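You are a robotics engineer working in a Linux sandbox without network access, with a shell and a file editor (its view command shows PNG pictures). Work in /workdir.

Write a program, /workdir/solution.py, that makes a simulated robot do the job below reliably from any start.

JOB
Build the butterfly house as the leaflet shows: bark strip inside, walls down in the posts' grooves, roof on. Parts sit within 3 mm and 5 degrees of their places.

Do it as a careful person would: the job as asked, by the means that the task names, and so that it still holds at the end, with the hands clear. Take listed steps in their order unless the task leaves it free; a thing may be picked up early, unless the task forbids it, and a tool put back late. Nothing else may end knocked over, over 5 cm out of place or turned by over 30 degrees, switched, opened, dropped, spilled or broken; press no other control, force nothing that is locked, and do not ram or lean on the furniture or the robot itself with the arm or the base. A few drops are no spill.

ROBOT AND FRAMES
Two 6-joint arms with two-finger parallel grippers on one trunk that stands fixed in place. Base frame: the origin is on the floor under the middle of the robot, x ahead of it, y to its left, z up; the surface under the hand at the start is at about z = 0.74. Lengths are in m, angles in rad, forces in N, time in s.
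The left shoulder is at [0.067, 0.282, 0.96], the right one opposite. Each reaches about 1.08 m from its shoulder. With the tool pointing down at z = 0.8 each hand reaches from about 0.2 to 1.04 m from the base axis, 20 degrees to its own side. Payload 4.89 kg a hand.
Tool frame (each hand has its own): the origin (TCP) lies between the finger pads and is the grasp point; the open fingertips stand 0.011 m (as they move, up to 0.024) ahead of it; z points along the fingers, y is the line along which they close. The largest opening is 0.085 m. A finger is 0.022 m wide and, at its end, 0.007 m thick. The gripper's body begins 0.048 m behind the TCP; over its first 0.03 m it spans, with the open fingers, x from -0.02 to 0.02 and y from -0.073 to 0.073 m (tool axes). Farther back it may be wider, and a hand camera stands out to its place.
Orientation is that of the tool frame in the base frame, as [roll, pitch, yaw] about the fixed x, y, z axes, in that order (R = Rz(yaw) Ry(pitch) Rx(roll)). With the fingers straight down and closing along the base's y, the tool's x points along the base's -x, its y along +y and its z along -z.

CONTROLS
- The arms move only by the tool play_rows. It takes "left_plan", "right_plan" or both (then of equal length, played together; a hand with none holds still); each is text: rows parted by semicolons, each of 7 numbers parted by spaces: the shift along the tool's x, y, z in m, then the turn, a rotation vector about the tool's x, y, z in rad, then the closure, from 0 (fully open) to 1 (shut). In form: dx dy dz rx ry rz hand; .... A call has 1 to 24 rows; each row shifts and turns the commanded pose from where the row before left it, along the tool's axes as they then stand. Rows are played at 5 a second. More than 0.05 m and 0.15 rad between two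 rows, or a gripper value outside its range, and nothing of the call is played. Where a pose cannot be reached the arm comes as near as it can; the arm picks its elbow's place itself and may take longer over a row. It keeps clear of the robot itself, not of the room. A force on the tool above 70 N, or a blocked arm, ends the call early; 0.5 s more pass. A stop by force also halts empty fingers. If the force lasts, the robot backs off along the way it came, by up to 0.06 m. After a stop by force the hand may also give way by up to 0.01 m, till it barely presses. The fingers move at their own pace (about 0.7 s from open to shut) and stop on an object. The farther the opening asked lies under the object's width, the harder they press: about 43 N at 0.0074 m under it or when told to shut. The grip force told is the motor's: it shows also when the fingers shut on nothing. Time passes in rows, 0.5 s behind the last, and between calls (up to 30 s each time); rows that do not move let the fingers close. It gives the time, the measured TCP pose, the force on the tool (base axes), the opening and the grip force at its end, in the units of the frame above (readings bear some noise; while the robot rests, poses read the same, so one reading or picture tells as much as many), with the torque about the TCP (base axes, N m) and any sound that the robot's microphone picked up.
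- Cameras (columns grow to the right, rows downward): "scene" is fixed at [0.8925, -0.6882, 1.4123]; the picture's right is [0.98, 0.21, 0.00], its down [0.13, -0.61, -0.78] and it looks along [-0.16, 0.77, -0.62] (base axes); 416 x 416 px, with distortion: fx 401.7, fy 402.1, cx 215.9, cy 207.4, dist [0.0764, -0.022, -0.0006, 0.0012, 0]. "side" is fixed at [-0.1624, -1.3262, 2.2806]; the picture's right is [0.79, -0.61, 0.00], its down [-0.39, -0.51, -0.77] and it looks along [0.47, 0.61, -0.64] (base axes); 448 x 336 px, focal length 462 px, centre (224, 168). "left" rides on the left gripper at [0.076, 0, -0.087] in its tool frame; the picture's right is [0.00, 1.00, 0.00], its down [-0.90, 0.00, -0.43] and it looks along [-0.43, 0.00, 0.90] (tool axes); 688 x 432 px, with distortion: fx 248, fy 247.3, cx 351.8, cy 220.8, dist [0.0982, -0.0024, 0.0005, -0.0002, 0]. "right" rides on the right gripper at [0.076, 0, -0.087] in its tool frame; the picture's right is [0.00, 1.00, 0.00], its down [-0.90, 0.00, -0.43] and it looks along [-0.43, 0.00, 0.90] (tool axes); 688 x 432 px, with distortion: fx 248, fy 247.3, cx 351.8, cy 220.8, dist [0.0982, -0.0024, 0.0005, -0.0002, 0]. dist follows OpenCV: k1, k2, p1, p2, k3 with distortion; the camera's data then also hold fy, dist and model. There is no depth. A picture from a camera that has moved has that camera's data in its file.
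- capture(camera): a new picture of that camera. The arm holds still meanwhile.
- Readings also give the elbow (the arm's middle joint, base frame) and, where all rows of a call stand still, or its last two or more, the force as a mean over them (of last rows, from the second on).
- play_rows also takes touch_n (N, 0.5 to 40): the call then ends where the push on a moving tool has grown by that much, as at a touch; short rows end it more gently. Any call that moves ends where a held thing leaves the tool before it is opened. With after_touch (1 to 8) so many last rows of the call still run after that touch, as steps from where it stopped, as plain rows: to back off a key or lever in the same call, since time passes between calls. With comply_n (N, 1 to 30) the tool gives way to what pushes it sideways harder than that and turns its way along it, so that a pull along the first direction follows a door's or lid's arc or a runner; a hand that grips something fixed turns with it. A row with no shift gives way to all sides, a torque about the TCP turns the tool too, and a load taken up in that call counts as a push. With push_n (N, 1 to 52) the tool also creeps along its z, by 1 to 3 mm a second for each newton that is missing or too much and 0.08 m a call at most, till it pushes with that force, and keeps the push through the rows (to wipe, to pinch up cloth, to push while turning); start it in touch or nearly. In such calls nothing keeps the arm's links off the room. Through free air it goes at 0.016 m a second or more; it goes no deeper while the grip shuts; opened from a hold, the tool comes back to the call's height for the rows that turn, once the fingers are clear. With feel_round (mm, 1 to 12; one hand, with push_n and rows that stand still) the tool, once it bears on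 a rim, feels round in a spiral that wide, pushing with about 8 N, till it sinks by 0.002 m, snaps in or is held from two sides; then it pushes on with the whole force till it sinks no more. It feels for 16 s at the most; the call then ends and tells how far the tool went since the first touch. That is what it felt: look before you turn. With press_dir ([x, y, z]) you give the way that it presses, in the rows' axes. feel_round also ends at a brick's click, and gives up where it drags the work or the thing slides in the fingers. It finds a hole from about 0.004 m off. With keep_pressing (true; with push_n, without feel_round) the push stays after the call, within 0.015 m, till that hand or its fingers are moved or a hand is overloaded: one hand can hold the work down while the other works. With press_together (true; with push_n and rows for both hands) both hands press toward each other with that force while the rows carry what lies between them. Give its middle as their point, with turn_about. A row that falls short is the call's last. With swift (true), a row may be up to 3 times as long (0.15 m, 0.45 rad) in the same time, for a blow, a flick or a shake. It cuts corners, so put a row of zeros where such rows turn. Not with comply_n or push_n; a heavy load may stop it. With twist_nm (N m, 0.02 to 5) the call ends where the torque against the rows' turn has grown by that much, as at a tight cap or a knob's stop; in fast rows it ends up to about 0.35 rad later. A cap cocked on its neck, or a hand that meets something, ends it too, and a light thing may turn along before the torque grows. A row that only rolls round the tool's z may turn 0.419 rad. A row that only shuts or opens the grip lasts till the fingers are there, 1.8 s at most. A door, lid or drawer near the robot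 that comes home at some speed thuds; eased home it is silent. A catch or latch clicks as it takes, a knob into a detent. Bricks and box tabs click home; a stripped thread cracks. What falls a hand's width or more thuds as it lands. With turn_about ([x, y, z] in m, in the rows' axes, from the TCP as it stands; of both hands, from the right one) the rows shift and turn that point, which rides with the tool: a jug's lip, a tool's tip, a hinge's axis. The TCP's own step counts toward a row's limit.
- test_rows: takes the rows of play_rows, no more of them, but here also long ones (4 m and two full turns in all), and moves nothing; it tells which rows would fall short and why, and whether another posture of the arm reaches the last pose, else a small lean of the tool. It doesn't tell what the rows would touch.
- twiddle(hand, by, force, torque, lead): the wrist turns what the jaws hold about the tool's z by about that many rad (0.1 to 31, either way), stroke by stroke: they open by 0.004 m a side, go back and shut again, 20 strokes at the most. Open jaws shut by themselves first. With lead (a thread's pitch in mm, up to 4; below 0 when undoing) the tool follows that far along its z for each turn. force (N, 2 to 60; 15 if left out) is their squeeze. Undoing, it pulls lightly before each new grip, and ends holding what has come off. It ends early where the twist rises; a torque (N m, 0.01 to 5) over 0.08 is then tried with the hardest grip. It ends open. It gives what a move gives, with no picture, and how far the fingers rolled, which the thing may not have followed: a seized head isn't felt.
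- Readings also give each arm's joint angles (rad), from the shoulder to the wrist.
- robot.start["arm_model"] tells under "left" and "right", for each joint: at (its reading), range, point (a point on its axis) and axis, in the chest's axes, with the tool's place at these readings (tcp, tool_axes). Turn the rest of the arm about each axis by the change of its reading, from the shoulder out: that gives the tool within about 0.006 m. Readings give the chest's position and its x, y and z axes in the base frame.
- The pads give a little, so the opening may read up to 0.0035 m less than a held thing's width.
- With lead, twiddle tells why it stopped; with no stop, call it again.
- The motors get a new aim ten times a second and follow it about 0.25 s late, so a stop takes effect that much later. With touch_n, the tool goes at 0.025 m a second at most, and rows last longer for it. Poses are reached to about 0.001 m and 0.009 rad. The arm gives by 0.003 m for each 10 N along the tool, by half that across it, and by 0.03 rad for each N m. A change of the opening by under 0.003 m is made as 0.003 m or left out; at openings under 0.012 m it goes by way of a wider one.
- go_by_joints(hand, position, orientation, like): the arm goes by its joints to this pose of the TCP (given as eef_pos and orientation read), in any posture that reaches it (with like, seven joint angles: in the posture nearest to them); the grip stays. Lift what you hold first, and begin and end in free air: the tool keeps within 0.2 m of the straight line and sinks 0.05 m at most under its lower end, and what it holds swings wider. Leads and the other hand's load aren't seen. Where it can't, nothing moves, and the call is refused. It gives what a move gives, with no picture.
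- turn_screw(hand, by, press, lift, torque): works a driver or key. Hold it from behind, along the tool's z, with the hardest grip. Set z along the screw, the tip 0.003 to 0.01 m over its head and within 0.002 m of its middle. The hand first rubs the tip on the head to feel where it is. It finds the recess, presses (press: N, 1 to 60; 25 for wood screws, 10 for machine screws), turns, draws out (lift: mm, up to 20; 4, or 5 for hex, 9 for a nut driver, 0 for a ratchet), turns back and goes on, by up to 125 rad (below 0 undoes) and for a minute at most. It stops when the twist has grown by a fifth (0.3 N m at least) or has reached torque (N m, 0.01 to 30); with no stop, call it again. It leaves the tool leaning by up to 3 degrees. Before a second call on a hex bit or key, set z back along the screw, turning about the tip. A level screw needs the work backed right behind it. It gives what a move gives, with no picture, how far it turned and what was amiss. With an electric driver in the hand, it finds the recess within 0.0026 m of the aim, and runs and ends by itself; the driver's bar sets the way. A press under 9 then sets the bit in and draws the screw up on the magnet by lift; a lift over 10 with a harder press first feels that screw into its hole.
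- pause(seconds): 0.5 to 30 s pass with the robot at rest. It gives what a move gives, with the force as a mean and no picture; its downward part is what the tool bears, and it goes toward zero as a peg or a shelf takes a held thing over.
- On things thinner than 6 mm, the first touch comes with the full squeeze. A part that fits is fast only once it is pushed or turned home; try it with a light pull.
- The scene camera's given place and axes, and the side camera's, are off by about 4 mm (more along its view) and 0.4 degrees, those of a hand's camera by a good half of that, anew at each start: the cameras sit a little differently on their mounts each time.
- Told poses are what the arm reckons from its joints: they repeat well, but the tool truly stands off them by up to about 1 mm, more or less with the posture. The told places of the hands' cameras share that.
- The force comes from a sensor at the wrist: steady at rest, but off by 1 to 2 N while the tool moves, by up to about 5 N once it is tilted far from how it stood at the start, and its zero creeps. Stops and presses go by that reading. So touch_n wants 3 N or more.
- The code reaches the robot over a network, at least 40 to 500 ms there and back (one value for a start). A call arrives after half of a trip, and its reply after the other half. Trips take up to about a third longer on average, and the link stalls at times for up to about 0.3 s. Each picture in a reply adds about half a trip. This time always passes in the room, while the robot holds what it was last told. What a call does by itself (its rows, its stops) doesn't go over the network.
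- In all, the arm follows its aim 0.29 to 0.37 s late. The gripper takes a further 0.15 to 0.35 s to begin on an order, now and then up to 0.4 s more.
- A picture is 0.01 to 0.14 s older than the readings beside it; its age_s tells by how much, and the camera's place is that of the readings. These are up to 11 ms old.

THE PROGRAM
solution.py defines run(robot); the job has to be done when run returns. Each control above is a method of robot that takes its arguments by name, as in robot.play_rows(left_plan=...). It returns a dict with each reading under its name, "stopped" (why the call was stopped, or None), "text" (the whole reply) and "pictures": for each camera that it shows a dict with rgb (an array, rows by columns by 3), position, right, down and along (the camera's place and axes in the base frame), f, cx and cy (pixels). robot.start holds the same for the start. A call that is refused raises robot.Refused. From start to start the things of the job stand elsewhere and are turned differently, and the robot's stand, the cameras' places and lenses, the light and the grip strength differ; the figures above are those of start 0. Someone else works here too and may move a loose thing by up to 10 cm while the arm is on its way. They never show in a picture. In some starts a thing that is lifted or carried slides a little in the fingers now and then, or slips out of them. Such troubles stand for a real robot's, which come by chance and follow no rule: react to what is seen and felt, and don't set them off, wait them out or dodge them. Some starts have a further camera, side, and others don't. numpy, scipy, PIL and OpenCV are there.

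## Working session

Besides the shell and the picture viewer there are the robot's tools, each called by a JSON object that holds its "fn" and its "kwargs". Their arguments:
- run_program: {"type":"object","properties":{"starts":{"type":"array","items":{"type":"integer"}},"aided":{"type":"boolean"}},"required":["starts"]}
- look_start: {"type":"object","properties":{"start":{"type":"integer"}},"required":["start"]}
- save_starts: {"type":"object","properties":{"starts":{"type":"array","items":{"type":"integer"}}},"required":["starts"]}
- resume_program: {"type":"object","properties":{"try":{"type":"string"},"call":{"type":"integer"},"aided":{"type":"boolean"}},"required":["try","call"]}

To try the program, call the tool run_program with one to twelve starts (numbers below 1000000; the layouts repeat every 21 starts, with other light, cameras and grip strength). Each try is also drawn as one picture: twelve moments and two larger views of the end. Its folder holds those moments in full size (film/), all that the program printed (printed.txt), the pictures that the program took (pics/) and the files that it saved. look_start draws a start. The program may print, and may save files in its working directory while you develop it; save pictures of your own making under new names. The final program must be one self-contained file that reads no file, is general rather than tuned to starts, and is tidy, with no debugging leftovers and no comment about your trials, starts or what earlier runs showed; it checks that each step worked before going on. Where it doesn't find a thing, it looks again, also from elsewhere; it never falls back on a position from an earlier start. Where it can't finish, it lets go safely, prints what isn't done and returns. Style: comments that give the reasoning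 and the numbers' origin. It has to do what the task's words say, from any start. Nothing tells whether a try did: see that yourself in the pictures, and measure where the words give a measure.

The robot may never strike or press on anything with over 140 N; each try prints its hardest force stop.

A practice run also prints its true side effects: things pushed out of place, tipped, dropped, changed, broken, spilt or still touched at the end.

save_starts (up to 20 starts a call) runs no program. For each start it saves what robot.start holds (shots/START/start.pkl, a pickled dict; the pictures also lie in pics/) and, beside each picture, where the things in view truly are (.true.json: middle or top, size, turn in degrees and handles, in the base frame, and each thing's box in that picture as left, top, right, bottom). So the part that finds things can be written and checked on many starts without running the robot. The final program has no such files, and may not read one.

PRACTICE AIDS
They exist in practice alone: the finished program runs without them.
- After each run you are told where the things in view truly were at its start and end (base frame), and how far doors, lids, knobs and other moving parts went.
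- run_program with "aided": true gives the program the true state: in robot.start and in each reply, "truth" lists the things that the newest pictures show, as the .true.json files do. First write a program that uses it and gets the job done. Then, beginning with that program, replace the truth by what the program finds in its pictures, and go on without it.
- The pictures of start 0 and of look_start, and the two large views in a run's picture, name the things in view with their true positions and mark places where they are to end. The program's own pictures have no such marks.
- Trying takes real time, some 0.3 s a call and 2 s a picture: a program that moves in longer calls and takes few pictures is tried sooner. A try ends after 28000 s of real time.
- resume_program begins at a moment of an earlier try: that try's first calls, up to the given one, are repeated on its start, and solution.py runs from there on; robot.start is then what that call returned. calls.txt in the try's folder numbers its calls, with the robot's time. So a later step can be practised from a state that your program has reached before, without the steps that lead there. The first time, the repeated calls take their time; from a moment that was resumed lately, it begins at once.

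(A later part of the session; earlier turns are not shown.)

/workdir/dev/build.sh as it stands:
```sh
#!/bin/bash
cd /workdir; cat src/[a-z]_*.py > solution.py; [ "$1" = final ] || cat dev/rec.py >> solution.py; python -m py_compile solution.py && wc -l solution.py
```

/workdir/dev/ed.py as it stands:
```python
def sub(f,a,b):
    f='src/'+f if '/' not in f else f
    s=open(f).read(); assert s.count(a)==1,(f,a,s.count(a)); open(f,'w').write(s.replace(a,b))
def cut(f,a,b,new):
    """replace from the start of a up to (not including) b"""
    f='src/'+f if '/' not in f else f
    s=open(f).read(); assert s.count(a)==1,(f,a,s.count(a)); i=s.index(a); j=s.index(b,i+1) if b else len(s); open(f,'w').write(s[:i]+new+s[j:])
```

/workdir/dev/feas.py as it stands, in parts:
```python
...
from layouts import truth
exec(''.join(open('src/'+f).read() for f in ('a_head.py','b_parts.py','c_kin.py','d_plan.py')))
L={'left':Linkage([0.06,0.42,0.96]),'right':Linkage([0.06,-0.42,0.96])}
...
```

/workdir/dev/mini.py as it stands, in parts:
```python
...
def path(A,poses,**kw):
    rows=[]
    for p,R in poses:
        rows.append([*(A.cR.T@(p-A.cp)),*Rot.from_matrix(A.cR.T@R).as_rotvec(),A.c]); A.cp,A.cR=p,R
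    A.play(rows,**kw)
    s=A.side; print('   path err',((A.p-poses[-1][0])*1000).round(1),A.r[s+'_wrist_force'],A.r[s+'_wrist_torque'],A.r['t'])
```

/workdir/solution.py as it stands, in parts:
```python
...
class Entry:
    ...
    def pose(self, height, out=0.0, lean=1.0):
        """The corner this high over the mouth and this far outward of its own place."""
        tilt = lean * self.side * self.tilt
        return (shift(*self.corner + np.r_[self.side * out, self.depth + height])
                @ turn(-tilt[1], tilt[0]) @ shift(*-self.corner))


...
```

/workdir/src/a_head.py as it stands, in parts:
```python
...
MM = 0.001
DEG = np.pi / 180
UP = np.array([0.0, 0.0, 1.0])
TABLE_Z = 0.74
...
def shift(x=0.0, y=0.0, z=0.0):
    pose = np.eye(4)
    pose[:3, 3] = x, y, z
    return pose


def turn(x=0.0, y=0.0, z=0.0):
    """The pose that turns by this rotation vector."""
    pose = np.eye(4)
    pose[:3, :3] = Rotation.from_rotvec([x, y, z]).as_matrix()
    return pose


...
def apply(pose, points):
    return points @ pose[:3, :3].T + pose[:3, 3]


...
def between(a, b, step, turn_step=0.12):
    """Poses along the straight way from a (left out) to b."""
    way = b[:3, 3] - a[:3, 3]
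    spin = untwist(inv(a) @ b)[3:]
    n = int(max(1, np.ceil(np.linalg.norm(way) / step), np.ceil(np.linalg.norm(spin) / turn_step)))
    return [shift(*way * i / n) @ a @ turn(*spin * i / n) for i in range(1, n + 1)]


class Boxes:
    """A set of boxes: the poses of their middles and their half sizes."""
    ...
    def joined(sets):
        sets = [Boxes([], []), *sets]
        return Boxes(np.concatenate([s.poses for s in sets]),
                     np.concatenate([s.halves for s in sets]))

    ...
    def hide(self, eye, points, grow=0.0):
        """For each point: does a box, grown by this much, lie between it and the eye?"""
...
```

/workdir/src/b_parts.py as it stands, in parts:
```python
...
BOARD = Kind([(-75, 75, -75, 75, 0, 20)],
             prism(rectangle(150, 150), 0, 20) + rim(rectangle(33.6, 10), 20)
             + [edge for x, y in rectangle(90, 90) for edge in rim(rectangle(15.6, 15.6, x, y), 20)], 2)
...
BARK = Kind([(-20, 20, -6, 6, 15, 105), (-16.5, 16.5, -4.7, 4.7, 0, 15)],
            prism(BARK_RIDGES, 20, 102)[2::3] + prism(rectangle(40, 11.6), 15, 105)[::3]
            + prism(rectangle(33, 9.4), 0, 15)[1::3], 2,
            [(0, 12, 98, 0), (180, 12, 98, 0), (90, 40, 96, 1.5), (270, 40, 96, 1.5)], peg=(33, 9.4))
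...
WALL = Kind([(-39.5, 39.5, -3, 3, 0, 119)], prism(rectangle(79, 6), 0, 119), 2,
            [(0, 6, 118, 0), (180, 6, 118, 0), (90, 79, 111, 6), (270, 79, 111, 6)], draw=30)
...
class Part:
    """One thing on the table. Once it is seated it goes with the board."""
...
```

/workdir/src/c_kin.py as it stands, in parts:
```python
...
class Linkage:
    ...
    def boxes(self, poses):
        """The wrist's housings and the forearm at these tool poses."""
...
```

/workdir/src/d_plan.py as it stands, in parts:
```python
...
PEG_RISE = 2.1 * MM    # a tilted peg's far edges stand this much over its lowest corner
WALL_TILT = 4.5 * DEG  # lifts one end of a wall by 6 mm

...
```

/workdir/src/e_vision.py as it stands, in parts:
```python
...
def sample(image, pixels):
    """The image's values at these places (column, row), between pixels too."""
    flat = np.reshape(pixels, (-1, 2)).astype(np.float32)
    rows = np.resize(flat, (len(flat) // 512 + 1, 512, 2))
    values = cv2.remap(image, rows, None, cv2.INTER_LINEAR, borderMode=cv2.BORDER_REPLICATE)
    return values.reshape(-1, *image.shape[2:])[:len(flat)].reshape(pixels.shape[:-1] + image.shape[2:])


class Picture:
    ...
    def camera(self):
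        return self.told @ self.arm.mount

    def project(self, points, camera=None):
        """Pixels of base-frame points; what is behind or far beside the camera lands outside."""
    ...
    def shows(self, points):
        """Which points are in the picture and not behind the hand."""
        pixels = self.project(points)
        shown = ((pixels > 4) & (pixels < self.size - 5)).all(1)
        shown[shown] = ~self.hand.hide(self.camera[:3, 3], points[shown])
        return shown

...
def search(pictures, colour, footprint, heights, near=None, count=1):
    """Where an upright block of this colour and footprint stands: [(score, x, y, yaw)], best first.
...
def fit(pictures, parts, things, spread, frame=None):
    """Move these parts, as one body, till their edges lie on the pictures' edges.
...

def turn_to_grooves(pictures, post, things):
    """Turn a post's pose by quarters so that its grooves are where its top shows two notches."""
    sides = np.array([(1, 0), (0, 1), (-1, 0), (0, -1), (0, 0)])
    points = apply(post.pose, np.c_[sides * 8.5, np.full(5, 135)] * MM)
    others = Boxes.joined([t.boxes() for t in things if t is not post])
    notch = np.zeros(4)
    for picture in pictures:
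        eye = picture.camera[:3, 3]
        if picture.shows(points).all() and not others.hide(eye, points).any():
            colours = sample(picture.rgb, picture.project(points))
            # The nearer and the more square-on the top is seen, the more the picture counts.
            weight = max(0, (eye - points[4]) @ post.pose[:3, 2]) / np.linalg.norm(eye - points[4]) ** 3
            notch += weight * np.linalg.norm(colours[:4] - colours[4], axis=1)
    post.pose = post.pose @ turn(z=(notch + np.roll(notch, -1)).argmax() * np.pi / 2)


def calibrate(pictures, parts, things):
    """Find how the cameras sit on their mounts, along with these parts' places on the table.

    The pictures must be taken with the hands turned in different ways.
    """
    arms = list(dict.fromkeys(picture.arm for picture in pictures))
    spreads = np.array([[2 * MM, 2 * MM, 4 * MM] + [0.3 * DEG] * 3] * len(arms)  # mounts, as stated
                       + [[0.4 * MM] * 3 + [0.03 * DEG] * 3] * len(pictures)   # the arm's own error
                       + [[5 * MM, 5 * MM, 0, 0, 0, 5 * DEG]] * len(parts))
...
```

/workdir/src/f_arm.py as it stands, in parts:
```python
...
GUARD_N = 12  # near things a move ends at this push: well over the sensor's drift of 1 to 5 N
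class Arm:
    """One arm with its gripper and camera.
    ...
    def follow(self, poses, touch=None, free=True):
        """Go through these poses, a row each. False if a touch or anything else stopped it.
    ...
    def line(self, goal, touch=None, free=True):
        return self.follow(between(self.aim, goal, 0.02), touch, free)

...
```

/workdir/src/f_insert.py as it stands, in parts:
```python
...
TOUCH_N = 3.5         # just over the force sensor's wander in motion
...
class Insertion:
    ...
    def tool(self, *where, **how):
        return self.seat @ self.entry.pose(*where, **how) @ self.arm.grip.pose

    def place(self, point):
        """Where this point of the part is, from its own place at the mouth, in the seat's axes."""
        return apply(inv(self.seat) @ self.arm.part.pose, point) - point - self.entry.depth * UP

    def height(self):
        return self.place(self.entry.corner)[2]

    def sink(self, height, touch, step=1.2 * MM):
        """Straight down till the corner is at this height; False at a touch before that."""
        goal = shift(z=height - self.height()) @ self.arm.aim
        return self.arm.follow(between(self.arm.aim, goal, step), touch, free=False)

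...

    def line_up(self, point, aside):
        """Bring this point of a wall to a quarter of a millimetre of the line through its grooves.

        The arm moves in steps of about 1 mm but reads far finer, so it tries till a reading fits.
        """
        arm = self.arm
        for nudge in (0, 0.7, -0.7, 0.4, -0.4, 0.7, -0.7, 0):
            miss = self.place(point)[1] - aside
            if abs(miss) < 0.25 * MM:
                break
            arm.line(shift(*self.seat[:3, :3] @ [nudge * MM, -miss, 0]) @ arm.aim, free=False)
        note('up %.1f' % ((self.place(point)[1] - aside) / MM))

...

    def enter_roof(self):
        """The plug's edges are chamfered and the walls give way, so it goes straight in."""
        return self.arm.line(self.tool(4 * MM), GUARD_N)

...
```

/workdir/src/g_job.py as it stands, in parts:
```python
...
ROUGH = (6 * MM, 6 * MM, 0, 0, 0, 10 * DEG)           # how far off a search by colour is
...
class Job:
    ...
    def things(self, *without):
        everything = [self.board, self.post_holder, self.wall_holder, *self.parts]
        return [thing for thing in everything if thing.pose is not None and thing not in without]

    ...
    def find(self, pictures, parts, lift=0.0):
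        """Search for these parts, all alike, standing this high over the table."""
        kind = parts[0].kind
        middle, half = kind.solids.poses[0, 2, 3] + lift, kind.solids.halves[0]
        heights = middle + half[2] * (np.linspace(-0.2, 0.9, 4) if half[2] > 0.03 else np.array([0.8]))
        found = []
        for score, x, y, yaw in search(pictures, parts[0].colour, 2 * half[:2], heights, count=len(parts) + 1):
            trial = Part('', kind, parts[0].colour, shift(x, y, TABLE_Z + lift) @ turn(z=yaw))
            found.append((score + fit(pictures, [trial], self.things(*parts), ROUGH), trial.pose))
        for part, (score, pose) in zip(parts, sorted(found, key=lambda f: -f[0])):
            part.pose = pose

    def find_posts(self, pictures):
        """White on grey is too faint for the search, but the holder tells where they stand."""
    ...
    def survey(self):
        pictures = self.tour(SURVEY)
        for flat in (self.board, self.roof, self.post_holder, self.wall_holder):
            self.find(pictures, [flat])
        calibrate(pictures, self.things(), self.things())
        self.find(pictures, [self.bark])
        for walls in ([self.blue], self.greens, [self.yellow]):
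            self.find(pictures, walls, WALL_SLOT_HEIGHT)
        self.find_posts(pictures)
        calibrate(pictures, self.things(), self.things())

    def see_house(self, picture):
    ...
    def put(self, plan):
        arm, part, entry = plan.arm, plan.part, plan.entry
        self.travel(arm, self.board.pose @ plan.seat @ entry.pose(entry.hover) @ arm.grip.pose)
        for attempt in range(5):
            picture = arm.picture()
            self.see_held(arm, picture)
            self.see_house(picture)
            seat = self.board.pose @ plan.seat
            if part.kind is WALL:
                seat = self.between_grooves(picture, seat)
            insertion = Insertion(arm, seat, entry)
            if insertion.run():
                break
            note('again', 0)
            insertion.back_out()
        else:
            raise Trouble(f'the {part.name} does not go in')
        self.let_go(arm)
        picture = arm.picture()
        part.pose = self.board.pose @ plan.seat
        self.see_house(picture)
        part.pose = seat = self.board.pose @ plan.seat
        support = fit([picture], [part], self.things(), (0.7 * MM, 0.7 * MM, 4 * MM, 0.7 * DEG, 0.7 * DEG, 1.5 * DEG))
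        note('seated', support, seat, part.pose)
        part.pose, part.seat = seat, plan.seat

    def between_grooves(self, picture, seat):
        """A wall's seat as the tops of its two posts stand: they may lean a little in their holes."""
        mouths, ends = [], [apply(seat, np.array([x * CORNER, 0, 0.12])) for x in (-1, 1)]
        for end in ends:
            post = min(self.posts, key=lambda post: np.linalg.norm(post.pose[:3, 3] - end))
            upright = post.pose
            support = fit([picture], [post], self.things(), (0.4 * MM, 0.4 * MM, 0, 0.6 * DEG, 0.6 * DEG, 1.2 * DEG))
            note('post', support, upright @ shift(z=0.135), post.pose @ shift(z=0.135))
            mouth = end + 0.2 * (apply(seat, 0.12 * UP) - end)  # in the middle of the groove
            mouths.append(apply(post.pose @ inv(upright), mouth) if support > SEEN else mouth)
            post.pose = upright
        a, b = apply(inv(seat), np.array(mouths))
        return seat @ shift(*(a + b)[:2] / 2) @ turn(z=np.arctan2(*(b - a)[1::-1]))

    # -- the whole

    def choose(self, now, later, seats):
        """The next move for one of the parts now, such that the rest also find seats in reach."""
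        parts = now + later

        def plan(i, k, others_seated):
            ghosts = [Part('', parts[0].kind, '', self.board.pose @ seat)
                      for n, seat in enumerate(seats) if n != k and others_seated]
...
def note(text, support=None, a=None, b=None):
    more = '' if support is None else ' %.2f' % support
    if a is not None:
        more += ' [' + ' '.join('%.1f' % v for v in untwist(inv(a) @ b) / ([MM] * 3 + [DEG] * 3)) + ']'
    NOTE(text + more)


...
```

View /workdir/tmp/a.png

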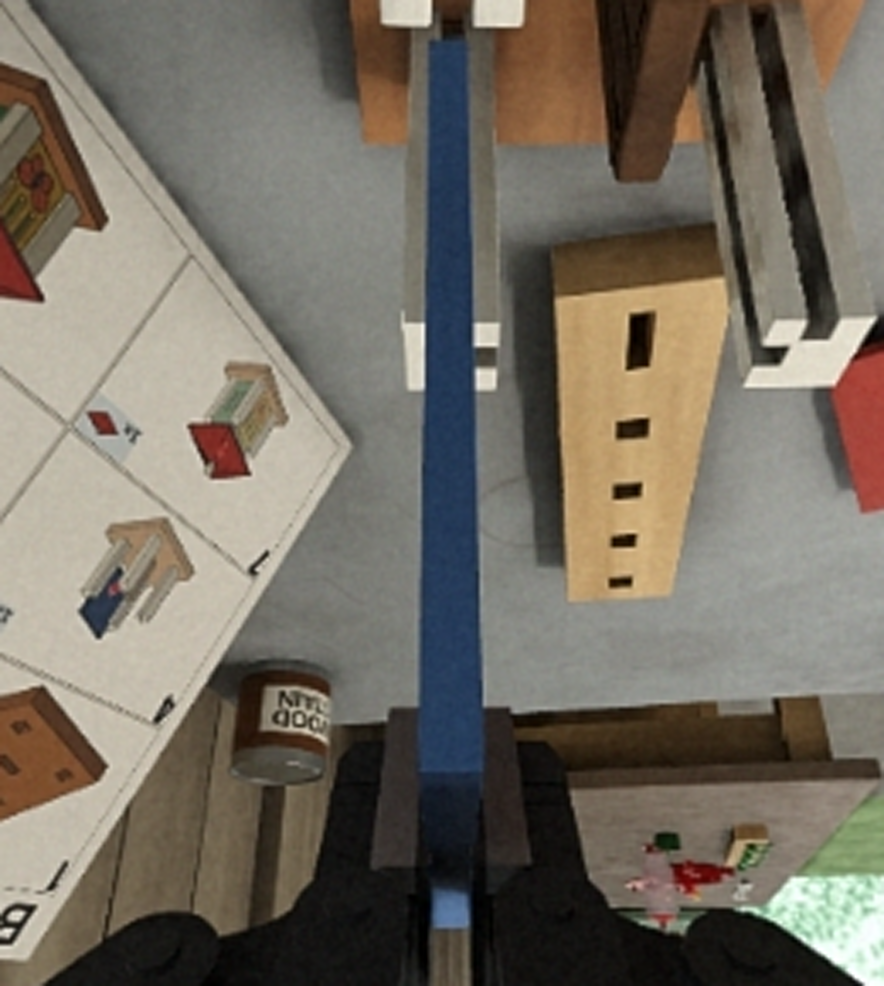

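```bash
cd /workdir; cp solution.py tmp/sol_keep.py; cat src/a_head.py src/b_parts.py src/c_kin.py src/f_arm.py > solution.py; cat >> solution.py <<'E'
class R:
    def __init__(s,r): s.r=r; s.start=dict(r.start, arm_model={'right':{'point':[[0.067,-0.282,0]]}}); s.play_rows=r.play_rows
def run(robot):
    arm=Arm(R(robot),'right'); arm.order=0
    def truth():
        T=robot.capture(camera='right')['truth']; print([(t['name'][:4],t['centre'],t['foot_top_z'],t['yaw'],t.get('tilt')) for t in T if t['name'][:4] in('blue','groo')])
    home=arm.aim; a=np.array([np.cos(78*DEG),np.sin(78*DEG),0]); n=np.cross(UP,a)
    base=home.copy(); base[:3,3]=[0.9414,-0.1484,1.0029]
    def probe(base,da,dn,depth=16):
        p=shift(*(a*da+n*dn)*MM)@base
        arm.line(p); arm.line(p); s=arm.pose[:3,3]-base[:3,3]
        ok=arm.follow(between(arm.aim,shift(z=-depth*MM)@arm.aim,1.2*MM),3.5,free=False)
        print('along %.1f side %.1f z %.4f'%(s@a/MM,s@n/MM,arm.pose[2,3]),ok,arm.force)
        arm.line(shift(z=p[2,3]-arm.pose[2,3])@arm.aim)
    for da,dn in ((0,7),(-8,0),(0,0),(3,0),(-2,0),(-3,0),(-4,0)): probe(base,da,dn)
    truth()
E
```

```text
(no output)
```

{"fn": "resume_program", "kwargs": {"try": "017_start11", "call": 137, "aided": true}}

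```text
start 11: the program ran to its end; ended at 388 s after 29 calls; force stops 0; side effects: house back is still touched; picture: runs/018_start11/film.png
truly, at the start (base frame, m): cedar floor board middle [0.904, -0.127, 0.75], turned 78.0 degrees; grooved post middle [0.914, 0.252, 0.822], turned 86.0 degrees; grooved post middle [0.91, 0.198, 0.822], turned 176.0 degrees; grooved post middle [0.906, 0.143, 0.822], turned 86.0 degrees; grooved post middle [0.903, 0.088, 0.822], turned -4.0 degrees; bark strip middle [0.998, 0.0, 0.792], turned -46.0 degrees; yellow wall panel middle [0.748, -0.331, 0.807], turned -82.0 degrees; green wall panel middle [0.765, -0.45, 0.807], turned -82.0 degrees; green wall panel middle [0.857, -0.316, 0.807], turned -82.0 degrees; blue wall panel middle [0.874, -0.435, 0.807], turned -82.0 degrees; red roof middle [0.724, 0.127, 0.778], turned -163.0 degrees; post holder middle [0.906, 0.138, 0.755], turned -94.0 degrees; wall holder middle [0.811, -0.383, 0.755], turned -82.0 degrees
truly, at the end (base frame, m): cedar floor board middle [0.9, -0.133, 0.75], turned 78.0 degrees; grooved post middle [0.954, -0.099, 0.812], turned 168.0 degrees; grooved post middle [0.866, -0.079, 0.812], turned -102.0 degrees; grooved post middle [0.934, -0.186, 0.812], turned 77.0 degrees; grooved post middle [0.846, -0.167, 0.812], turned -12.0 degrees; bark strip middle [0.9, -0.133, 0.797], turned -102.0 degrees; yellow wall panel middle [0.748, -0.331, 0.807], turned -82.0 degrees; green wall panel middle [0.765, -0.45, 0.807], turned -82.0 degrees; green wall panel middle [0.857, -0.316, 0.807], turned -82.0 degrees; blue wall panel middle [0.942, -0.15, 0.945], turned -102.0 degrees; red roof middle [0.724, 0.127,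 0.778], turned -163.0 degrees; leaflet middle [1.174, -0.095, 0.873], turned -83.0 degrees; wall holder middle [0.811, -0.383, 0.755], turned -82.0 degrees; post holder middle [0.906, 0.138, 0.755], turned -94.0 degrees
along 0.2 side 6.9 z 1.0001 False [1.2 0.3 0. ]
along -8.0 side -0.8 z 0.9998 False [0.  0.3 0.4]
along 0.4 side 0.2 z 0.9868 True [-0.6  0.7 -0.5]
along 2.8 side -0.1 z 0.9944 False [0.8 0.5 0.7]
along -1.4 side 0.1 z 0.9962 False [0.6 0.3 0.1]
along -3.1 side -0.4 z 1.0000 False [-0.4  0.8  0. ]
along -4.1 side -0.3 z 0.9999 False [0.6 0.6 0.6]
[('groo', [0.954, -0.099, 0.812], [0.745, 0.88], 168.0, 0), ('groo', [0.866, -0.079, 0.812], [0.745, 0.88], -102.0, 0), ('groo', [0.934, -0.186, 0.812], [0.745, 0.88], 77.0, 0), ('groo', [0.846, -0.167, 0.812], [0.745, 0.88], -12.0, 0), ('blue', [0.942, -0.15, 0.945], [0.883, 1.007], -102.0, 4)]
```

```bash
cd /workdir; python - <<'E'
s=open('solution.py').read()
s=s[:s.index('    for da,dn in ((0,7)')]+'''    for da in (0,1,2,2.5,-0.5,-1,-1.5,-2,-2.5,0): probe(base,da,0,22)
    for dn in (0.6,1.2,1.8,2.4,3,-0.6,-1.2,-1.8,-2.4,-3): probe(base,0,dn,22)
    truth()
'''
s=s.replace("""print('along %.1f side %.1f z %.4f'%(s@a/MM,s@n/MM,arm.pose[2,3]),ok,arm.force)""","""print('(%.1f,%.1f) %.1f'%(s@a/MM,s@n/MM,(arm.pose[2,3]-1)/MM),arm.force,end='; ')""")
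open('solution.py','w').write(s)
E
```

```text
(no output)
```

{"fn": "resume_program", "kwargs": {"try": "017_start11", "call": 137, "aided": true}}

```text
start 11: the program ran to its end; ended at 486 s after 81 calls; force stops 0; side effects: house back is still touched; picture: runs/019_start11/film.png
truly, at the start (base frame, m): cedar floor board middle [0.904, -0.127, 0.75], turned 78.0 degrees; grooved post middle [0.914, 0.252, 0.822], turned 86.0 degrees; grooved post middle [0.91, 0.198, 0.822], turned 176.0 degrees; grooved post middle [0.906, 0.143, 0.822], turned 86.0 degrees; grooved post middle [0.903, 0.088, 0.822], turned -4.0 degrees; bark strip middle [0.998, 0.0, 0.792], turned -46.0 degrees; yellow wall panel middle [0.748, -0.331, 0.807], turned -82.0 degrees; green wall panel middle [0.765, -0.45, 0.807], turned -82.0 degrees; green wall panel middle [0.857, -0.316, 0.807], turned -82.0 degrees; blue wall panel middle [0.874, -0.435, 0.807], turned -82.0 degrees; red roof middle [0.724, 0.127, 0.778], turned -163.0 degrees; post holder middle [0.906, 0.138, 0.755], turned -94.0 degrees; wall holder middle [0.811, -0.383, 0.755], turned -82.0 degrees
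truly, at the end (base frame, m): cedar floor board middle [0.9, -0.133, 0.75], turned 78.0 degrees; grooved post middle [0.954, -0.099, 0.812], turned 168.0 degrees; grooved post middle [0.866, -0.079, 0.812], turned -102.0 degrees; grooved post middle [0.934, -0.186, 0.812], turned 76.0 degrees; grooved post middle [0.846, -0.167, 0.812], turned -12.0 degrees; bark strip middle [0.9, -0.133, 0.797], turned -102.0 degrees; yellow wall panel middle [0.748, -0.331, 0.807], turned -82.0 degrees; green wall panel middle [0.765, -0.45, 0.807], turned -82.0 degrees; green wall panel middle [0.857, -0.316, 0.807], turned -82.0 degrees; blue wall panel middle [0.945, -0.146, 0.945], turned -102.0 degrees; red roof middle [0.724, 0.127, 0.778], turned -163.0 degrees; leaflet middle [1.174, -0.095, 0.873], turned -83.0 degrees; wall holder middle [0.811, -0.383, 0.755], turned -82.0 degrees; post holder middle [0.906, 0.138, 0.755], turned -94.0 degrees
(-0.0,-0.3) -18.5 [ 0.3  0.6 -0.1]; (0.9,-0.1) -5.5 [ 0.5 -0.5  0.4]; (1.5,0.4) -5.7 [-0.1  0.7  0.2]; (2.7,-0.3) -5.6 [ 0.6 -0.5  0.3]; (-0.5,0.3) -18.6 [ 0.6  0.5 -0.7]; (-0.3,-0.3) -4.0 [0.8 0.2 1. ]; (-1.8,0.1) -3.8 [0.5 0.8 0.4]; (-1.5,0.2) -4.1 [0.4 0.3 0.5]; (-2.6,-0.4) -3.7 [ 0.2 -0.5  0.3]; (-0.4,-0.1) -18.5 [ 0.6  0.3 -0.4]; (-0.5,-0.1) -9.6 [ 0.4  0.5 -0.4]; (0.2,1.4) -9.1 [0.3 0.7 0. ]; (-0.3,2.2) -9.3 [0.6 0.1 0.7]; (0.4,2.6) 0.0 [0.8 0.1 0.4]; (0.2,2.7) 0.0 [ 0.2 -0.2  0.4]; (0.2,-0.8) -18.6 [ 0.1  0.3 -0.9]; (0.2,-0.8) -18.7 [0.3 0.2 0. ]; (-0.1,-2.1) -5.1 [-0.4  0.1  0.3]; (-0.2,-3.1) -0.2 [1.2 0.3 0.8]; (0.3,-3.1) -0.3 [0.3 0.5 0.7]; [('groo', [0.954, -0.099, 0.812], [0.745, 0.88], 168.0, 0), ('groo', [0.866, -0.079, 0.812], [0.745, 0.88], -102.0, 0), ('groo', [0.934, -0.186, 0.812], [0.745, 0.88], 76.0, 0), ('groo',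 [0.846, -0.167, 0.812], [0.745, 0.88], -12.0, 0), ('blue', [0.945, -0.146, 0.945], [0.883, 1.007], -102.0, 4)]
```

```bash
cd /workdir; python - <<'E'
import sys; sys.path.insert(0,'dev')
from ed import *
cut('f_insert.py','    def line_up(','    def enter_roof(','''    def peck(self, places, depth):
        """Lower a wall at these places (outward, sideways; mm) till its low corner gets this deep."""
        arm, corner = self.arm, self.entry.corner
        for out, aside in places:
            if self.height() < -depth:
                break
            step = np.array([out * self.entry.side[0], aside, 0]) * MM - self.place(corner) * [1, 1, 0]
            lifted = shift(z=1.5 * MM) @ arm.aim
            arm.follow([lifted, shift(*self.seat[:3, :3] @ step) @ lifted], free=False)
            self.sink(-18 * MM, TOUCH_N)
            note('peck %.1f %.1f h %.1f' % (*self.place(corner)[:2] / MM, self.height() / MM))
        return self.height() < -depth

    def enter_wall(self):
        """A wall's lowest 4 mm are tapered. That guides it sideways, but along the wall the taper
        ends in a step, which catches unless it is clear of the groove's bottom.

        So the low end goes in with room to spare, till the high end (9 mm up) lands on its post.
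        Then it leans its own post back, which gives the high end room. Then the wall is levelled.
        """
        arm = self.arm
        return (arm.line(self.tool(3 * MM, -3 * MM), GUARD_N)
                and self.peck([(-3, 0), (-4, 1.5), (-4, -1.5)], 6.5 * MM)
                and self.peck([(1, 0), (2.5, 1.2), (2.5, -1.2), (4, 0)], 16 * MM)
                and arm.follow(between(arm.aim, self.tool(-22 * MM, lean=0), 3 * MM, 1 * DEG), 8, free=False))

''')
sub('d_plan.py',"WALL_TILT = 4.5 * DEG  # lifts one end of a wall by 6 mm","WALL_TILT = 6.5 * DEG  # lifts one end of a wall by 9 mm")
cut('g_job.py','        found = []\n','        for part, (score, pose) in zip(','''        # Colour tells little of a small footprint's turn, and nothing of the way the board's slot runs.
        spins = {BARK: range(0, 180, 30), BOARD: (0, 90)}.get(kind, [0])
        found = []
        for score, x, y, yaw in search(pictures, parts[0].colour, 2 * half[:2], heights, count=len(parts) + 1):
            trials = [Part('', kind, parts[0].colour, shift(x, y, TABLE_Z + lift) @ turn(z=yaw + spin * DEG))
                      for spin in spins]
            supports = [fit(pictures, [trial], self.things(*parts), ROUGH) for trial in trials]
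            note('found %s %.2f %s' % (parts[0].name, score, np.round(supports, 2)))
            found.append((score + max(supports), trials[np.argmax(supports)].pose))
''')
E
dev/build.sh
```

```text
1346 solution.py
```

{"fn": "run_program", "kwargs": {"starts": [3,11,19], "aided": true}}

```text
start 3: the program ran to its end; ended at 563 s after 214 calls; force stops 0; side effects: none; picture: runs/020_start3/film.png
truly, at the start (base frame, m): cedar floor board middle [0.719, 0.004, 0.75], turned -5.0 degrees; grooved post middle [0.897, 0.355, 0.822], turned 93.0 degrees; grooved post middle [0.9, 0.3, 0.822], turned -177.0 degrees; grooved post middle [0.902, 0.245, 0.822], turned 93.0 degrees; grooved post middle [0.905, 0.19, 0.822], turned 3.0 degrees; bark strip middle [0.922, 0.044, 0.792], turned -134.0 degrees; yellow wall panel middle [0.797, -0.28, 0.807], turned -83.0 degrees; green wall panel middle [0.81, -0.399, 0.807], turned -83.0 degrees; green wall panel middle [0.906, -0.268, 0.807], turned -83.0 degrees; blue wall panel middle [0.92, -0.387, 0.807], turned -83.0 degrees; red roof middle [0.737, 0.203, 0.778], turned 14.0 degrees; post holder middle [0.902, 0.24, 0.755], turned -87.0 degrees
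truly, at the end (base frame, m): cedar floor board middle [0.712, -0.001, 0.75], turned -6.0 degrees; grooved post middle [0.761, 0.039, 0.812], turned 174.0 degrees; grooved post middle [0.663, -0.041, 0.812], turned -6.0 degrees; grooved post middle [0.672, 0.049, 0.812], turned -96.0 degrees; grooved post middle [0.752, -0.05, 0.812], turned 84.0 degrees; bark strip middle [0.712, -0.001, 0.797], turned 174.0 degrees; yellow wall panel middle [0.707, -0.046, 0.819], turned 174.0 degrees; green wall panel middle [0.667, 0.003, 0.819], turned 83.0 degrees; green wall panel middle [0.757, -0.006, 0.819], turned 84.0 degrees; blue wall panel middle [0.717, 0.044, 0.819], turned -6.0 degrees; red roof middle [0.712, -0.001, 0.906], turned -95.0 degrees
calls 215 pictures 40 cpu 27

start 11: the program ran to its end; ended at 532 s after 211 calls; force stops 0; side effects: none; picture: runs/020_start11/film.png
truly, at the start (base frame, m): cedar floor board middle [0.904, -0.127, 0.75], turned 78.0 degrees; grooved post middle [0.914, 0.252, 0.822], turned 86.0 degrees; grooved post middle [0.91, 0.198, 0.822], turned 176.0 degrees; grooved post middle [0.906, 0.143, 0.822], turned 86.0 degrees; grooved post middle [0.903, 0.088, 0.822], turned -4.0 degrees; bark strip middle [0.998, 0.0, 0.792], turned -46.0 degrees; yellow wall panel middle [0.748, -0.331, 0.807], turned -82.0 degrees; green wall panel middle [0.765, -0.45, 0.807], turned -82.0 degrees; green wall panel middle [0.857, -0.316, 0.807], turned -82.0 degrees; blue wall panel middle [0.874, -0.435, 0.807], turned -82.0 degrees; red roof middle [0.724, 0.127, 0.778], turned -163.0 degrees; post holder middle [0.906, 0.138, 0.755], turned -94.0 degrees; wall holder middle [0.811, -0.383, 0.755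], turned -82.0 degrees
truly, at the end (base frame, m): cedar floor board middle [0.893, -0.126, 0.75], turned 77.0 degrees; grooved post middle [0.947, -0.092, 0.812], turned 167.0 degrees; grooved post middle [0.859, -0.072, 0.812], turned -103.0 degrees; grooved post middle [0.928, -0.18, 0.812], turned 77.0 degrees; grooved post middle [0.839, -0.16, 0.812], turned -13.0 degrees; bark strip middle [0.894, -0.126, 0.797], turned -102.0 degrees; yellow wall panel middle [0.85, -0.116, 0.819], turned -103.0 degrees; green wall panel middle [0.903, -0.082, 0.819], turned 167.0 degrees; green wall panel middle [0.883, -0.169, 0.819], turned 167.0 degrees; blue wall panel middle [0.937, -0.137, 0.819], turned -102.0 degrees; red roof middle [0.894, -0.126, 0.906], turned -103.0 degrees
calls 212 pictures 40 cpu 29

start 19: the program ran to its end; ended at 140 s after 59 calls; force stops 0; side effects: house bark is still touched; picture: runs/020_start19/film.png
truly, at the start (base frame, m): cedar floor board middle [0.715, -0.013, 0.75], turned -84.0 degrees; grooved post middle [0.969, 0.307, 0.822], turned 75.0 degrees; grooved post middle [0.955, 0.254, 0.822], turned 165.0 degrees; grooved post middle [0.941, 0.201, 0.822], turned 75.0 degrees; grooved post middle [0.927, 0.148, 0.822], turned -15.0 degrees; bark strip middle [0.681, 0.106, 0.792], turned 18.0 degrees; yellow wall panel middle [0.691, -0.246, 0.807], turned -67.0 degrees; green wall panel middle [0.738, -0.356, 0.807], turned -67.0 degrees; green wall panel middle [0.792, -0.202, 0.807], turned -67.0 degrees; blue wall panel middle [0.84, -0.313, 0.807], turned -67.0 degrees; red roof middle [0.763, 0.267, 0.778], turned -178.0 degrees; wall holder middle [0.765, -0.279, 0.755],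 turned -67.0 degrees; post holder middle [0.94, 0.196, 0.755], turned -105.0 degrees
truly, at the end (base frame, m): cedar floor board middle [0.715, -0.013, 0.75], turned -84.0 degrees; grooved post middle [0.969, 0.307, 0.822], turned 75.0 degrees; grooved post middle [0.955, 0.254, 0.822], turned 165.0 degrees; grooved post middle [0.941, 0.201, 0.822], turned 75.0 degrees; grooved post middle [0.927, 0.148, 0.822], turned -15.0 degrees; bark strip middle [0.715, -0.02, 0.845], turned 7.0 degrees; yellow wall panel middle [0.691, -0.246, 0.807], turned -67.0 degrees; green wall panel middle [0.738, -0.356, 0.807], turned -67.0 degrees; green wall panel middle [0.792, -0.202, 0.807], turned -67.0 degrees; blue wall panel middle [0.84, -0.313, 0.807], turned -67.0 degrees; red roof middle [0.763, 0.267, 0.778], turned -178.0 degrees; wall holder middle [0.765, -0.279, 0.755], turned -67.0 degrees; post holder middle [0.94, 0.196, 0.755], turned -105.0 degrees; leaflet middle [1.164, -0.013, 0.873], turned -87.0 degrees
Not finished: the bark strip does not go in
calls 60 pictures 16 cpu 16
```

```bash
cd /workdir; cut -c1-700 runs/020_start19/notes.txt | head -1; for s in 3 11; do tail -5 runs/020_start$s/notes.txt; echo; done
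```

```text
found floor board 0.77 [0.35 0.33]; found floor board 0.22 [0.12 0.13]; found roof 0.84 [0.54]; found roof 0.27 [0.15]; found post holder 0.48 [0.35]; found post holder 0.32 [0.15]; found wall holder 0.54 [0.32]; found wall holder 0.28 [0.06]; found bark strip 0.51 [0.57 0.57 0.25 0.24 0.3  0.57]; found bark strip 0.31 [0.23 0.25 0.33 0.21 0.2  0.25]; found blue wall 0.72 [0.87]; found blue wall 0.38 [0.32]; found green wall 1 0.69 [0.87]; found green wall 1 0.58 [0.92]; found green wall 1 0.37 [0.38]; found yellow wall 0.57 [0.88]; found yellow wall 0.26 [0.43]; 
blue wall right cost 0.0 w 6 slant 15 [1. 0.]@112; part 0.84 [0.5 0.1 0.0 0.1 0.0 -0.4]; held 0.81 [0.5 -0.8 0.0 -0.0 -0.2 -0.3]; house 0.62 [-0.2 0.2 -0.8 0.0 0.0 0.1]; post 0.52 [-0.3 0.6 -0.0 -0.1 -0.1 -0.7]; post 0.73 [-0.1 -0.3 -0.0 0.1 0.0 -0.3]; peck -3.0 -0.2 h -17.7; home 1 0.1 F [1.  1.2 1.8]; house 0.56 [0.0 -0.1 0.2 0.0 0.0 -0.0]; seated 0.91 [0.0 0.0 0.4 -0.1 -0.0 -0.3]; 
green wall 1 right cost 0.7 w 6 slant 15 [1. 0.]@132; part 0.79 [0.5 -0.0 0.0 0.2 -0.0 0.1]; held 0.80 [-0.6 -0.3 -0.1 -0.0 -0.2 -0.0]; house 0.60 [-0.3 -0.2 0.1 0.0 0.0 -0.1]; post 0.61 [-0.2 -0.3 -0.0 0.1 -0.1 0.1]; post 0.54 [0.1 0.1 -0.0 -0.0 0.0 0.0]; peck -3.8 0.5 h -9.6; peck 1.3 -0.2 h -18.7; home 1 0.6 F [ 1.4 -0.3  2. ]; house 0.56 [0.2 -0.1 0.2 0.0 0.0 0.0]; seated 0.68 [0.0 -0.0 0.6 0.1 0.0 0.3]; 
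green wall 2 right cost 0.7 w 6 slant 20 [1. 0.]@153; part 0.80 [0.9 0.4 -0.0 0.1 0.0 -0.1]; held 0.69 [0.1 -0.2 -0.2 -0.0 -0.0 -0.1]; house 0.50 [-0.1 1.1 0.1 0.0 0.0 0.0]; post 0.64 [-0.3 0.4 -0.0 -0.2 -0.1 0.1]; post 0.59 [0.1 0.0 -0.0 0.0 0.1 0.1]; peck -3.6 0.4 h -9.2; peck 0.7 0.1 h -18.0; home 1 -0.3 F [1.  0.9 1.7]; house 0.45 [-0.1 0.0 -0.4 0.0 0.0 -0.1]; seated 0.63 [0.0 0.1 -0.2 -0.2 0.0 -0.3]; 
yellow wall right cost 0.0 w 6 slant 15 [1. 0.]@175; part 0.75 [1.0 -0.4 0.2 -0.0 -0.1 -0.0]; held 0.74 [-0.3 -0.7 0.2 -0.1 0.2 -0.2]; house 0.62 [0.2 -0.3 0.3 0.0 0.0 -0.1]; post 0.69 [0.2 0.1 -0.0 -0.0 0.1 0.4]; post 0.73 [0.0 0.0 -0.0 0.0 0.0 -0.1]; peck -2.9 0.4 h -9.7; peck 0.1 -0.6 h -18.6; home 1 -0.5 F [0.5 0.9 2.4]; house 0.61 [0.4 0.0 0.0 0.0 0.0 -0.0]; seated 0.87 [-0.0 -0.1 0.8 0.2 -0.0 -0.0]; 
roof left cost 0.0 w 24 slant 15 [0. 0.]@196; part 0.86 [0.1 -0.3 -0.1 0.0 0.1 -0.0]; held 0.87 [-0.5 0.2 -0.7 -0.6 -0.5 0.2]; house 0.77 [-0.4 -0.8 0.2 0.0 0.0 -0.1]; home 1 -0.6 F [0.  0.8 1.1]; house 0.59 [-0.2 -0.0 0.1 0.0 0.0 0.3]; seated 0.83 [0.4 -0.4 -0.6 0.1 0.0 0.1]; 
blue wall right cost 0.4 w 6 slant 30 [-1.  0.]@116; part 0.92 [1.3 -1.0 0.1 0.1 -0.0 -0.1]; held 0.80 [0.2 -0.8 0.0 0.0 -0.1 -0.0]; house 0.64 [-0.1 -0.9 0.5 0.0 0.0 -0.0]; post 0.70 [-0.0 -0.0 -0.0 0.0 -0.0 -0.2]; post 0.60 [0.4 0.1 -0.0 -0.0 0.1 0.5]; peck 2.6 -0.3 h -17.4; home 1 -0.6 F [0.2 0.2 0.8]; house 0.60 [-0.1 -0.3 0.1 0.0 0.0 -0.1]; seated 0.87 [0.0 -0.0 -0.3 0.1 -0.0 0.3]; 
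green wall 1 right cost 0.7 w 6 slant 20 [-1.  0.]@135; part 0.89 [1.4 -0.7 0.1 0.3 0.0 0.2]; held 0.88 [0.2 0.0 0.0 -0.0 -0.0 -0.0]; house 0.71 [0.2 1.5 -0.3 0.0 0.0 0.1]; post 0.82 [0.1 -0.0 -0.0 -0.0 0.1 0.4]; post 0.81 [0.2 -0.0 -0.0 -0.0 0.1 -0.2]; peck 3.2 -0.2 h -16.7; home 1 0.0 F [ 0.  -1.   0.9]; house 0.69 [-0.1 0.9 0.1 0.0 0.0 0.4]; seated 0.82 [0.0 0.0 -0.2 -0.0 -0.0 -0.4]; 
green wall 2 right cost 0.7 w 6 slant 15 [1. 0.]@154; part 0.85 [1.4 -0.1 0.1 0.2 -0.0 0.0]; held 0.85 [-0.2 -0.1 -0.5 0.0 0.0 -0.0]; house 0.71 [0.1 -0.3 0.8 0.0 0.0 -0.0]; post 0.77 [0.2 0.1 -0.0 -0.0 0.1 -0.2]; post 0.77 [-0.2 -0.2 -0.0 0.1 -0.1 -0.0]; peck -3.9 -0.5 h -9.1; peck 1.1 0.4 h -17.9; home 1 -0.7 F [ 0.3 -0.9  1.7]; house 0.68 [0.3 0.1 -0.8 0.0 0.0 -0.1]; seated 0.82 [-0.0 0.1 -0.0 -0.2 0.0 0.0]; 
yellow wall right cost 0.0 w 6 slant 15 [1. 0.]@175; part 0.83 [1.0 -0.7 0.2 0.1 -0.1 0.0]; held 0.77 [0.5 -0.7 -0.5 -0.0 0.1 -0.2]; house 0.62 [0.0 -0.5 0.6 0.0 0.0 -0.0]; post 0.73 [-0.1 0.0 -0.0 -0.0 -0.0 0.3]; post 0.67 [0.1 -0.2 -0.0 0.0 0.0 -0.1]; peck -3.4 -0.1 h -9.5; peck 0.0 0.7 h -18.4; home 1 -0.0 F [0.4 0.1 1.5]; house 0.65 [-0.1 0.1 0.0 0.0 0.0 -0.1]; seated 0.85 [-0.0 -0.0 0.3 0.0 0.0 -0.2]; 
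roof right cost 0.0 w 24 slant 15 [0. 0.]@195; part 0.91 [-1.0 -0.4 -0.2 0.0 0.1 -0.1]; held 0.87 [-0.4 -0.5 0.2 0.1 0.1 -0.0]; house 0.57 [0.4 -0.5 0.1 0.0 0.0 -0.7]; home 1 -0.9 F [ 0.7 -0.3  0.1]; house 0.52 [-0.3 0.2 -0.0 0.0 0.0 0.7]; seated 0.87 [0.3 -0.3 -1.4 0.1 -0.1 -0.7]; 
```

View /workdir/runs/020_start3/film.png

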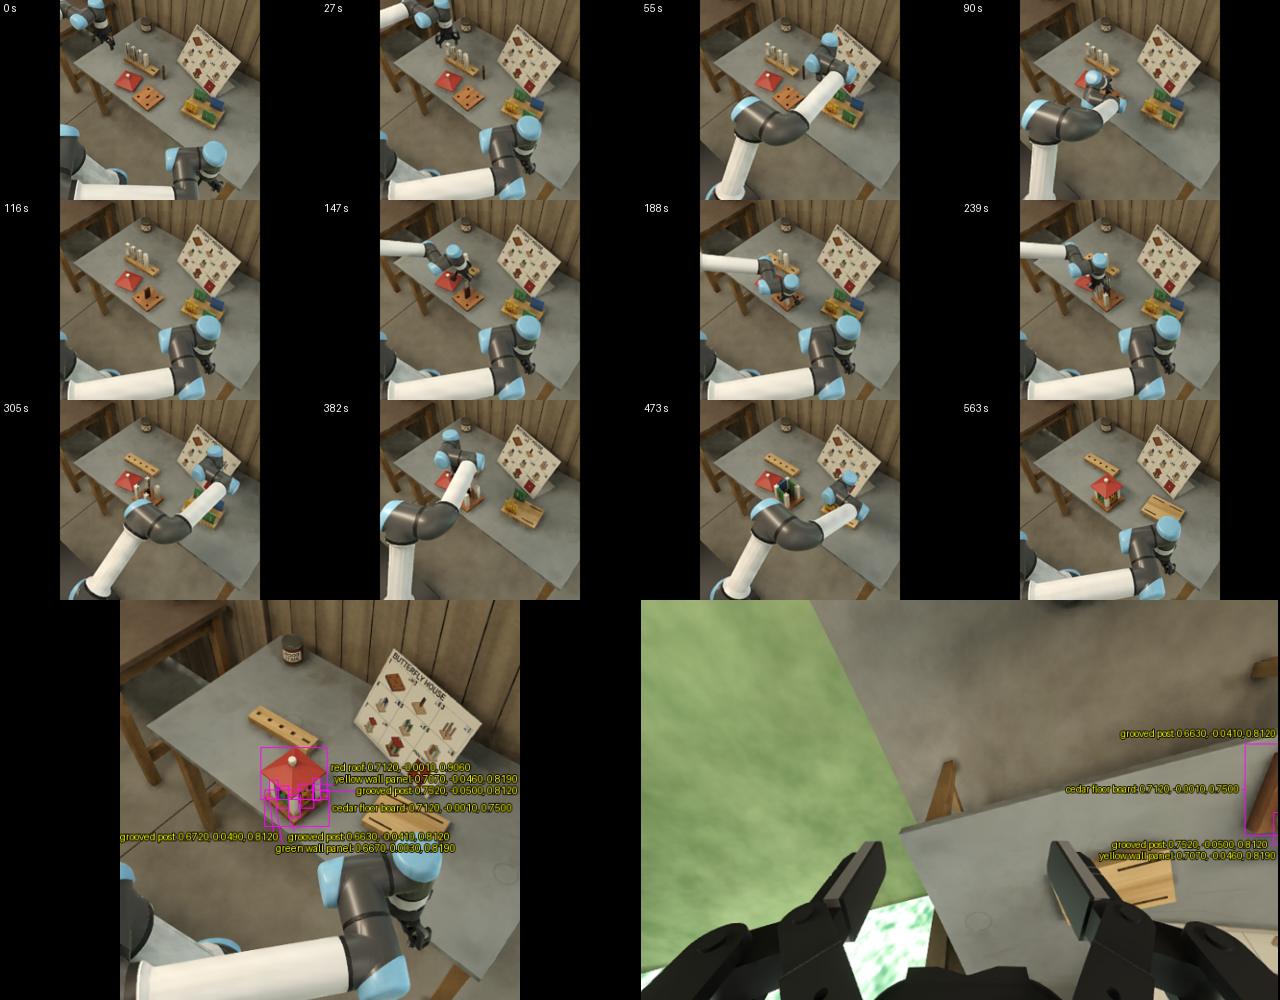

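```bash
cd /workdir; python - <<'E'
import sys; sys.path.insert(0,'dev')
from ed import *
cut('e_vision.py','def turn_to_grooves(','def calibrate(','''def contrasts(pictures, part, things, points):
    """How much each of these points on a part's top differs in colour from the last one."""
    points = apply(part.pose, np.array(points) * MM)
    others = Boxes.joined([t.boxes() for t in things if t is not part])
    total = np.zeros(len(points) - 1)
    for picture in pictures:
        eye = picture.camera[:3, 3]
        if picture.shows(points).all() and not others.hide(eye, points).any():
            colours = sample(picture.rgb, picture.project(points))
            # The nearer and the more square-on the top is seen, the more the picture counts.
            weight = max(0, (eye - points[-1]) @ part.pose[:3, 2]) / np.linalg.norm(eye - points[-1]) ** 3
            total += weight * np.linalg.norm(colours[:-1] - colours[-1], axis=1)
    return total


def turn_to_grooves(pictures, post, things):
    """Turn a post's pose by quarters so that its grooves are where its top shows two notches."""
    notch = contrasts(pictures, post, things,
                      [(8.5, 0, 135), (0, 8.5, 135), (-8.5, 0, 135), (0, -8.5, 135), (0, 0, 135)])
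    post.pose = post.pose @ turn(z=(notch + np.roll(notch, -1)).argmax() * np.pi / 2)


def turn_to_slot(pictures, board, things):
    """Turn the board's pose by a quarter if its dark slot runs the other way."""
    dark = contrasts(pictures, board, things, [(12, 0, 20), (0, 12, 20), (-12, 0, 20), (0, -12, 20), (20, 20, 20)])
    note('slot %s' % dark.round(1))
    board.pose = board.pose @ turn(z=(dark + np.roll(dark, 2)).argmax() * np.pi / 2)


''')
sub('g_job.py','''        # Colour tells little of a small footprint's turn, and nothing of the way the board's slot runs.
        spins = {BARK: range(0, 180, 30), BOARD: (0, 90)}.get(kind, [0])
''','''        spins = range(0, 180, 30) if kind is BARK else [0]  # colour tells little of so small a footprint's turn
''')
sub('g_job.py','''        self.find_posts(pictures)
''','''        self.find_posts(pictures)
        turn_to_slot(pictures, self.board, self.things())
''')
cut('g_job.py','    def between_grooves(','    # -- the whole','')
sub('g_job.py','''            if part.kind is WALL:
                seat = self.between_grooves(picture, seat)
''','')
sub('g_job.py','''            note('found %s %.2f %s' % (parts[0].name, score, np.round(supports, 2)))''','''            note('%s %.2f %.2f' % (parts[0].name[:7], score, max(supports)))''')
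E
dev/build.sh
```

```text
1343 solution.py
```

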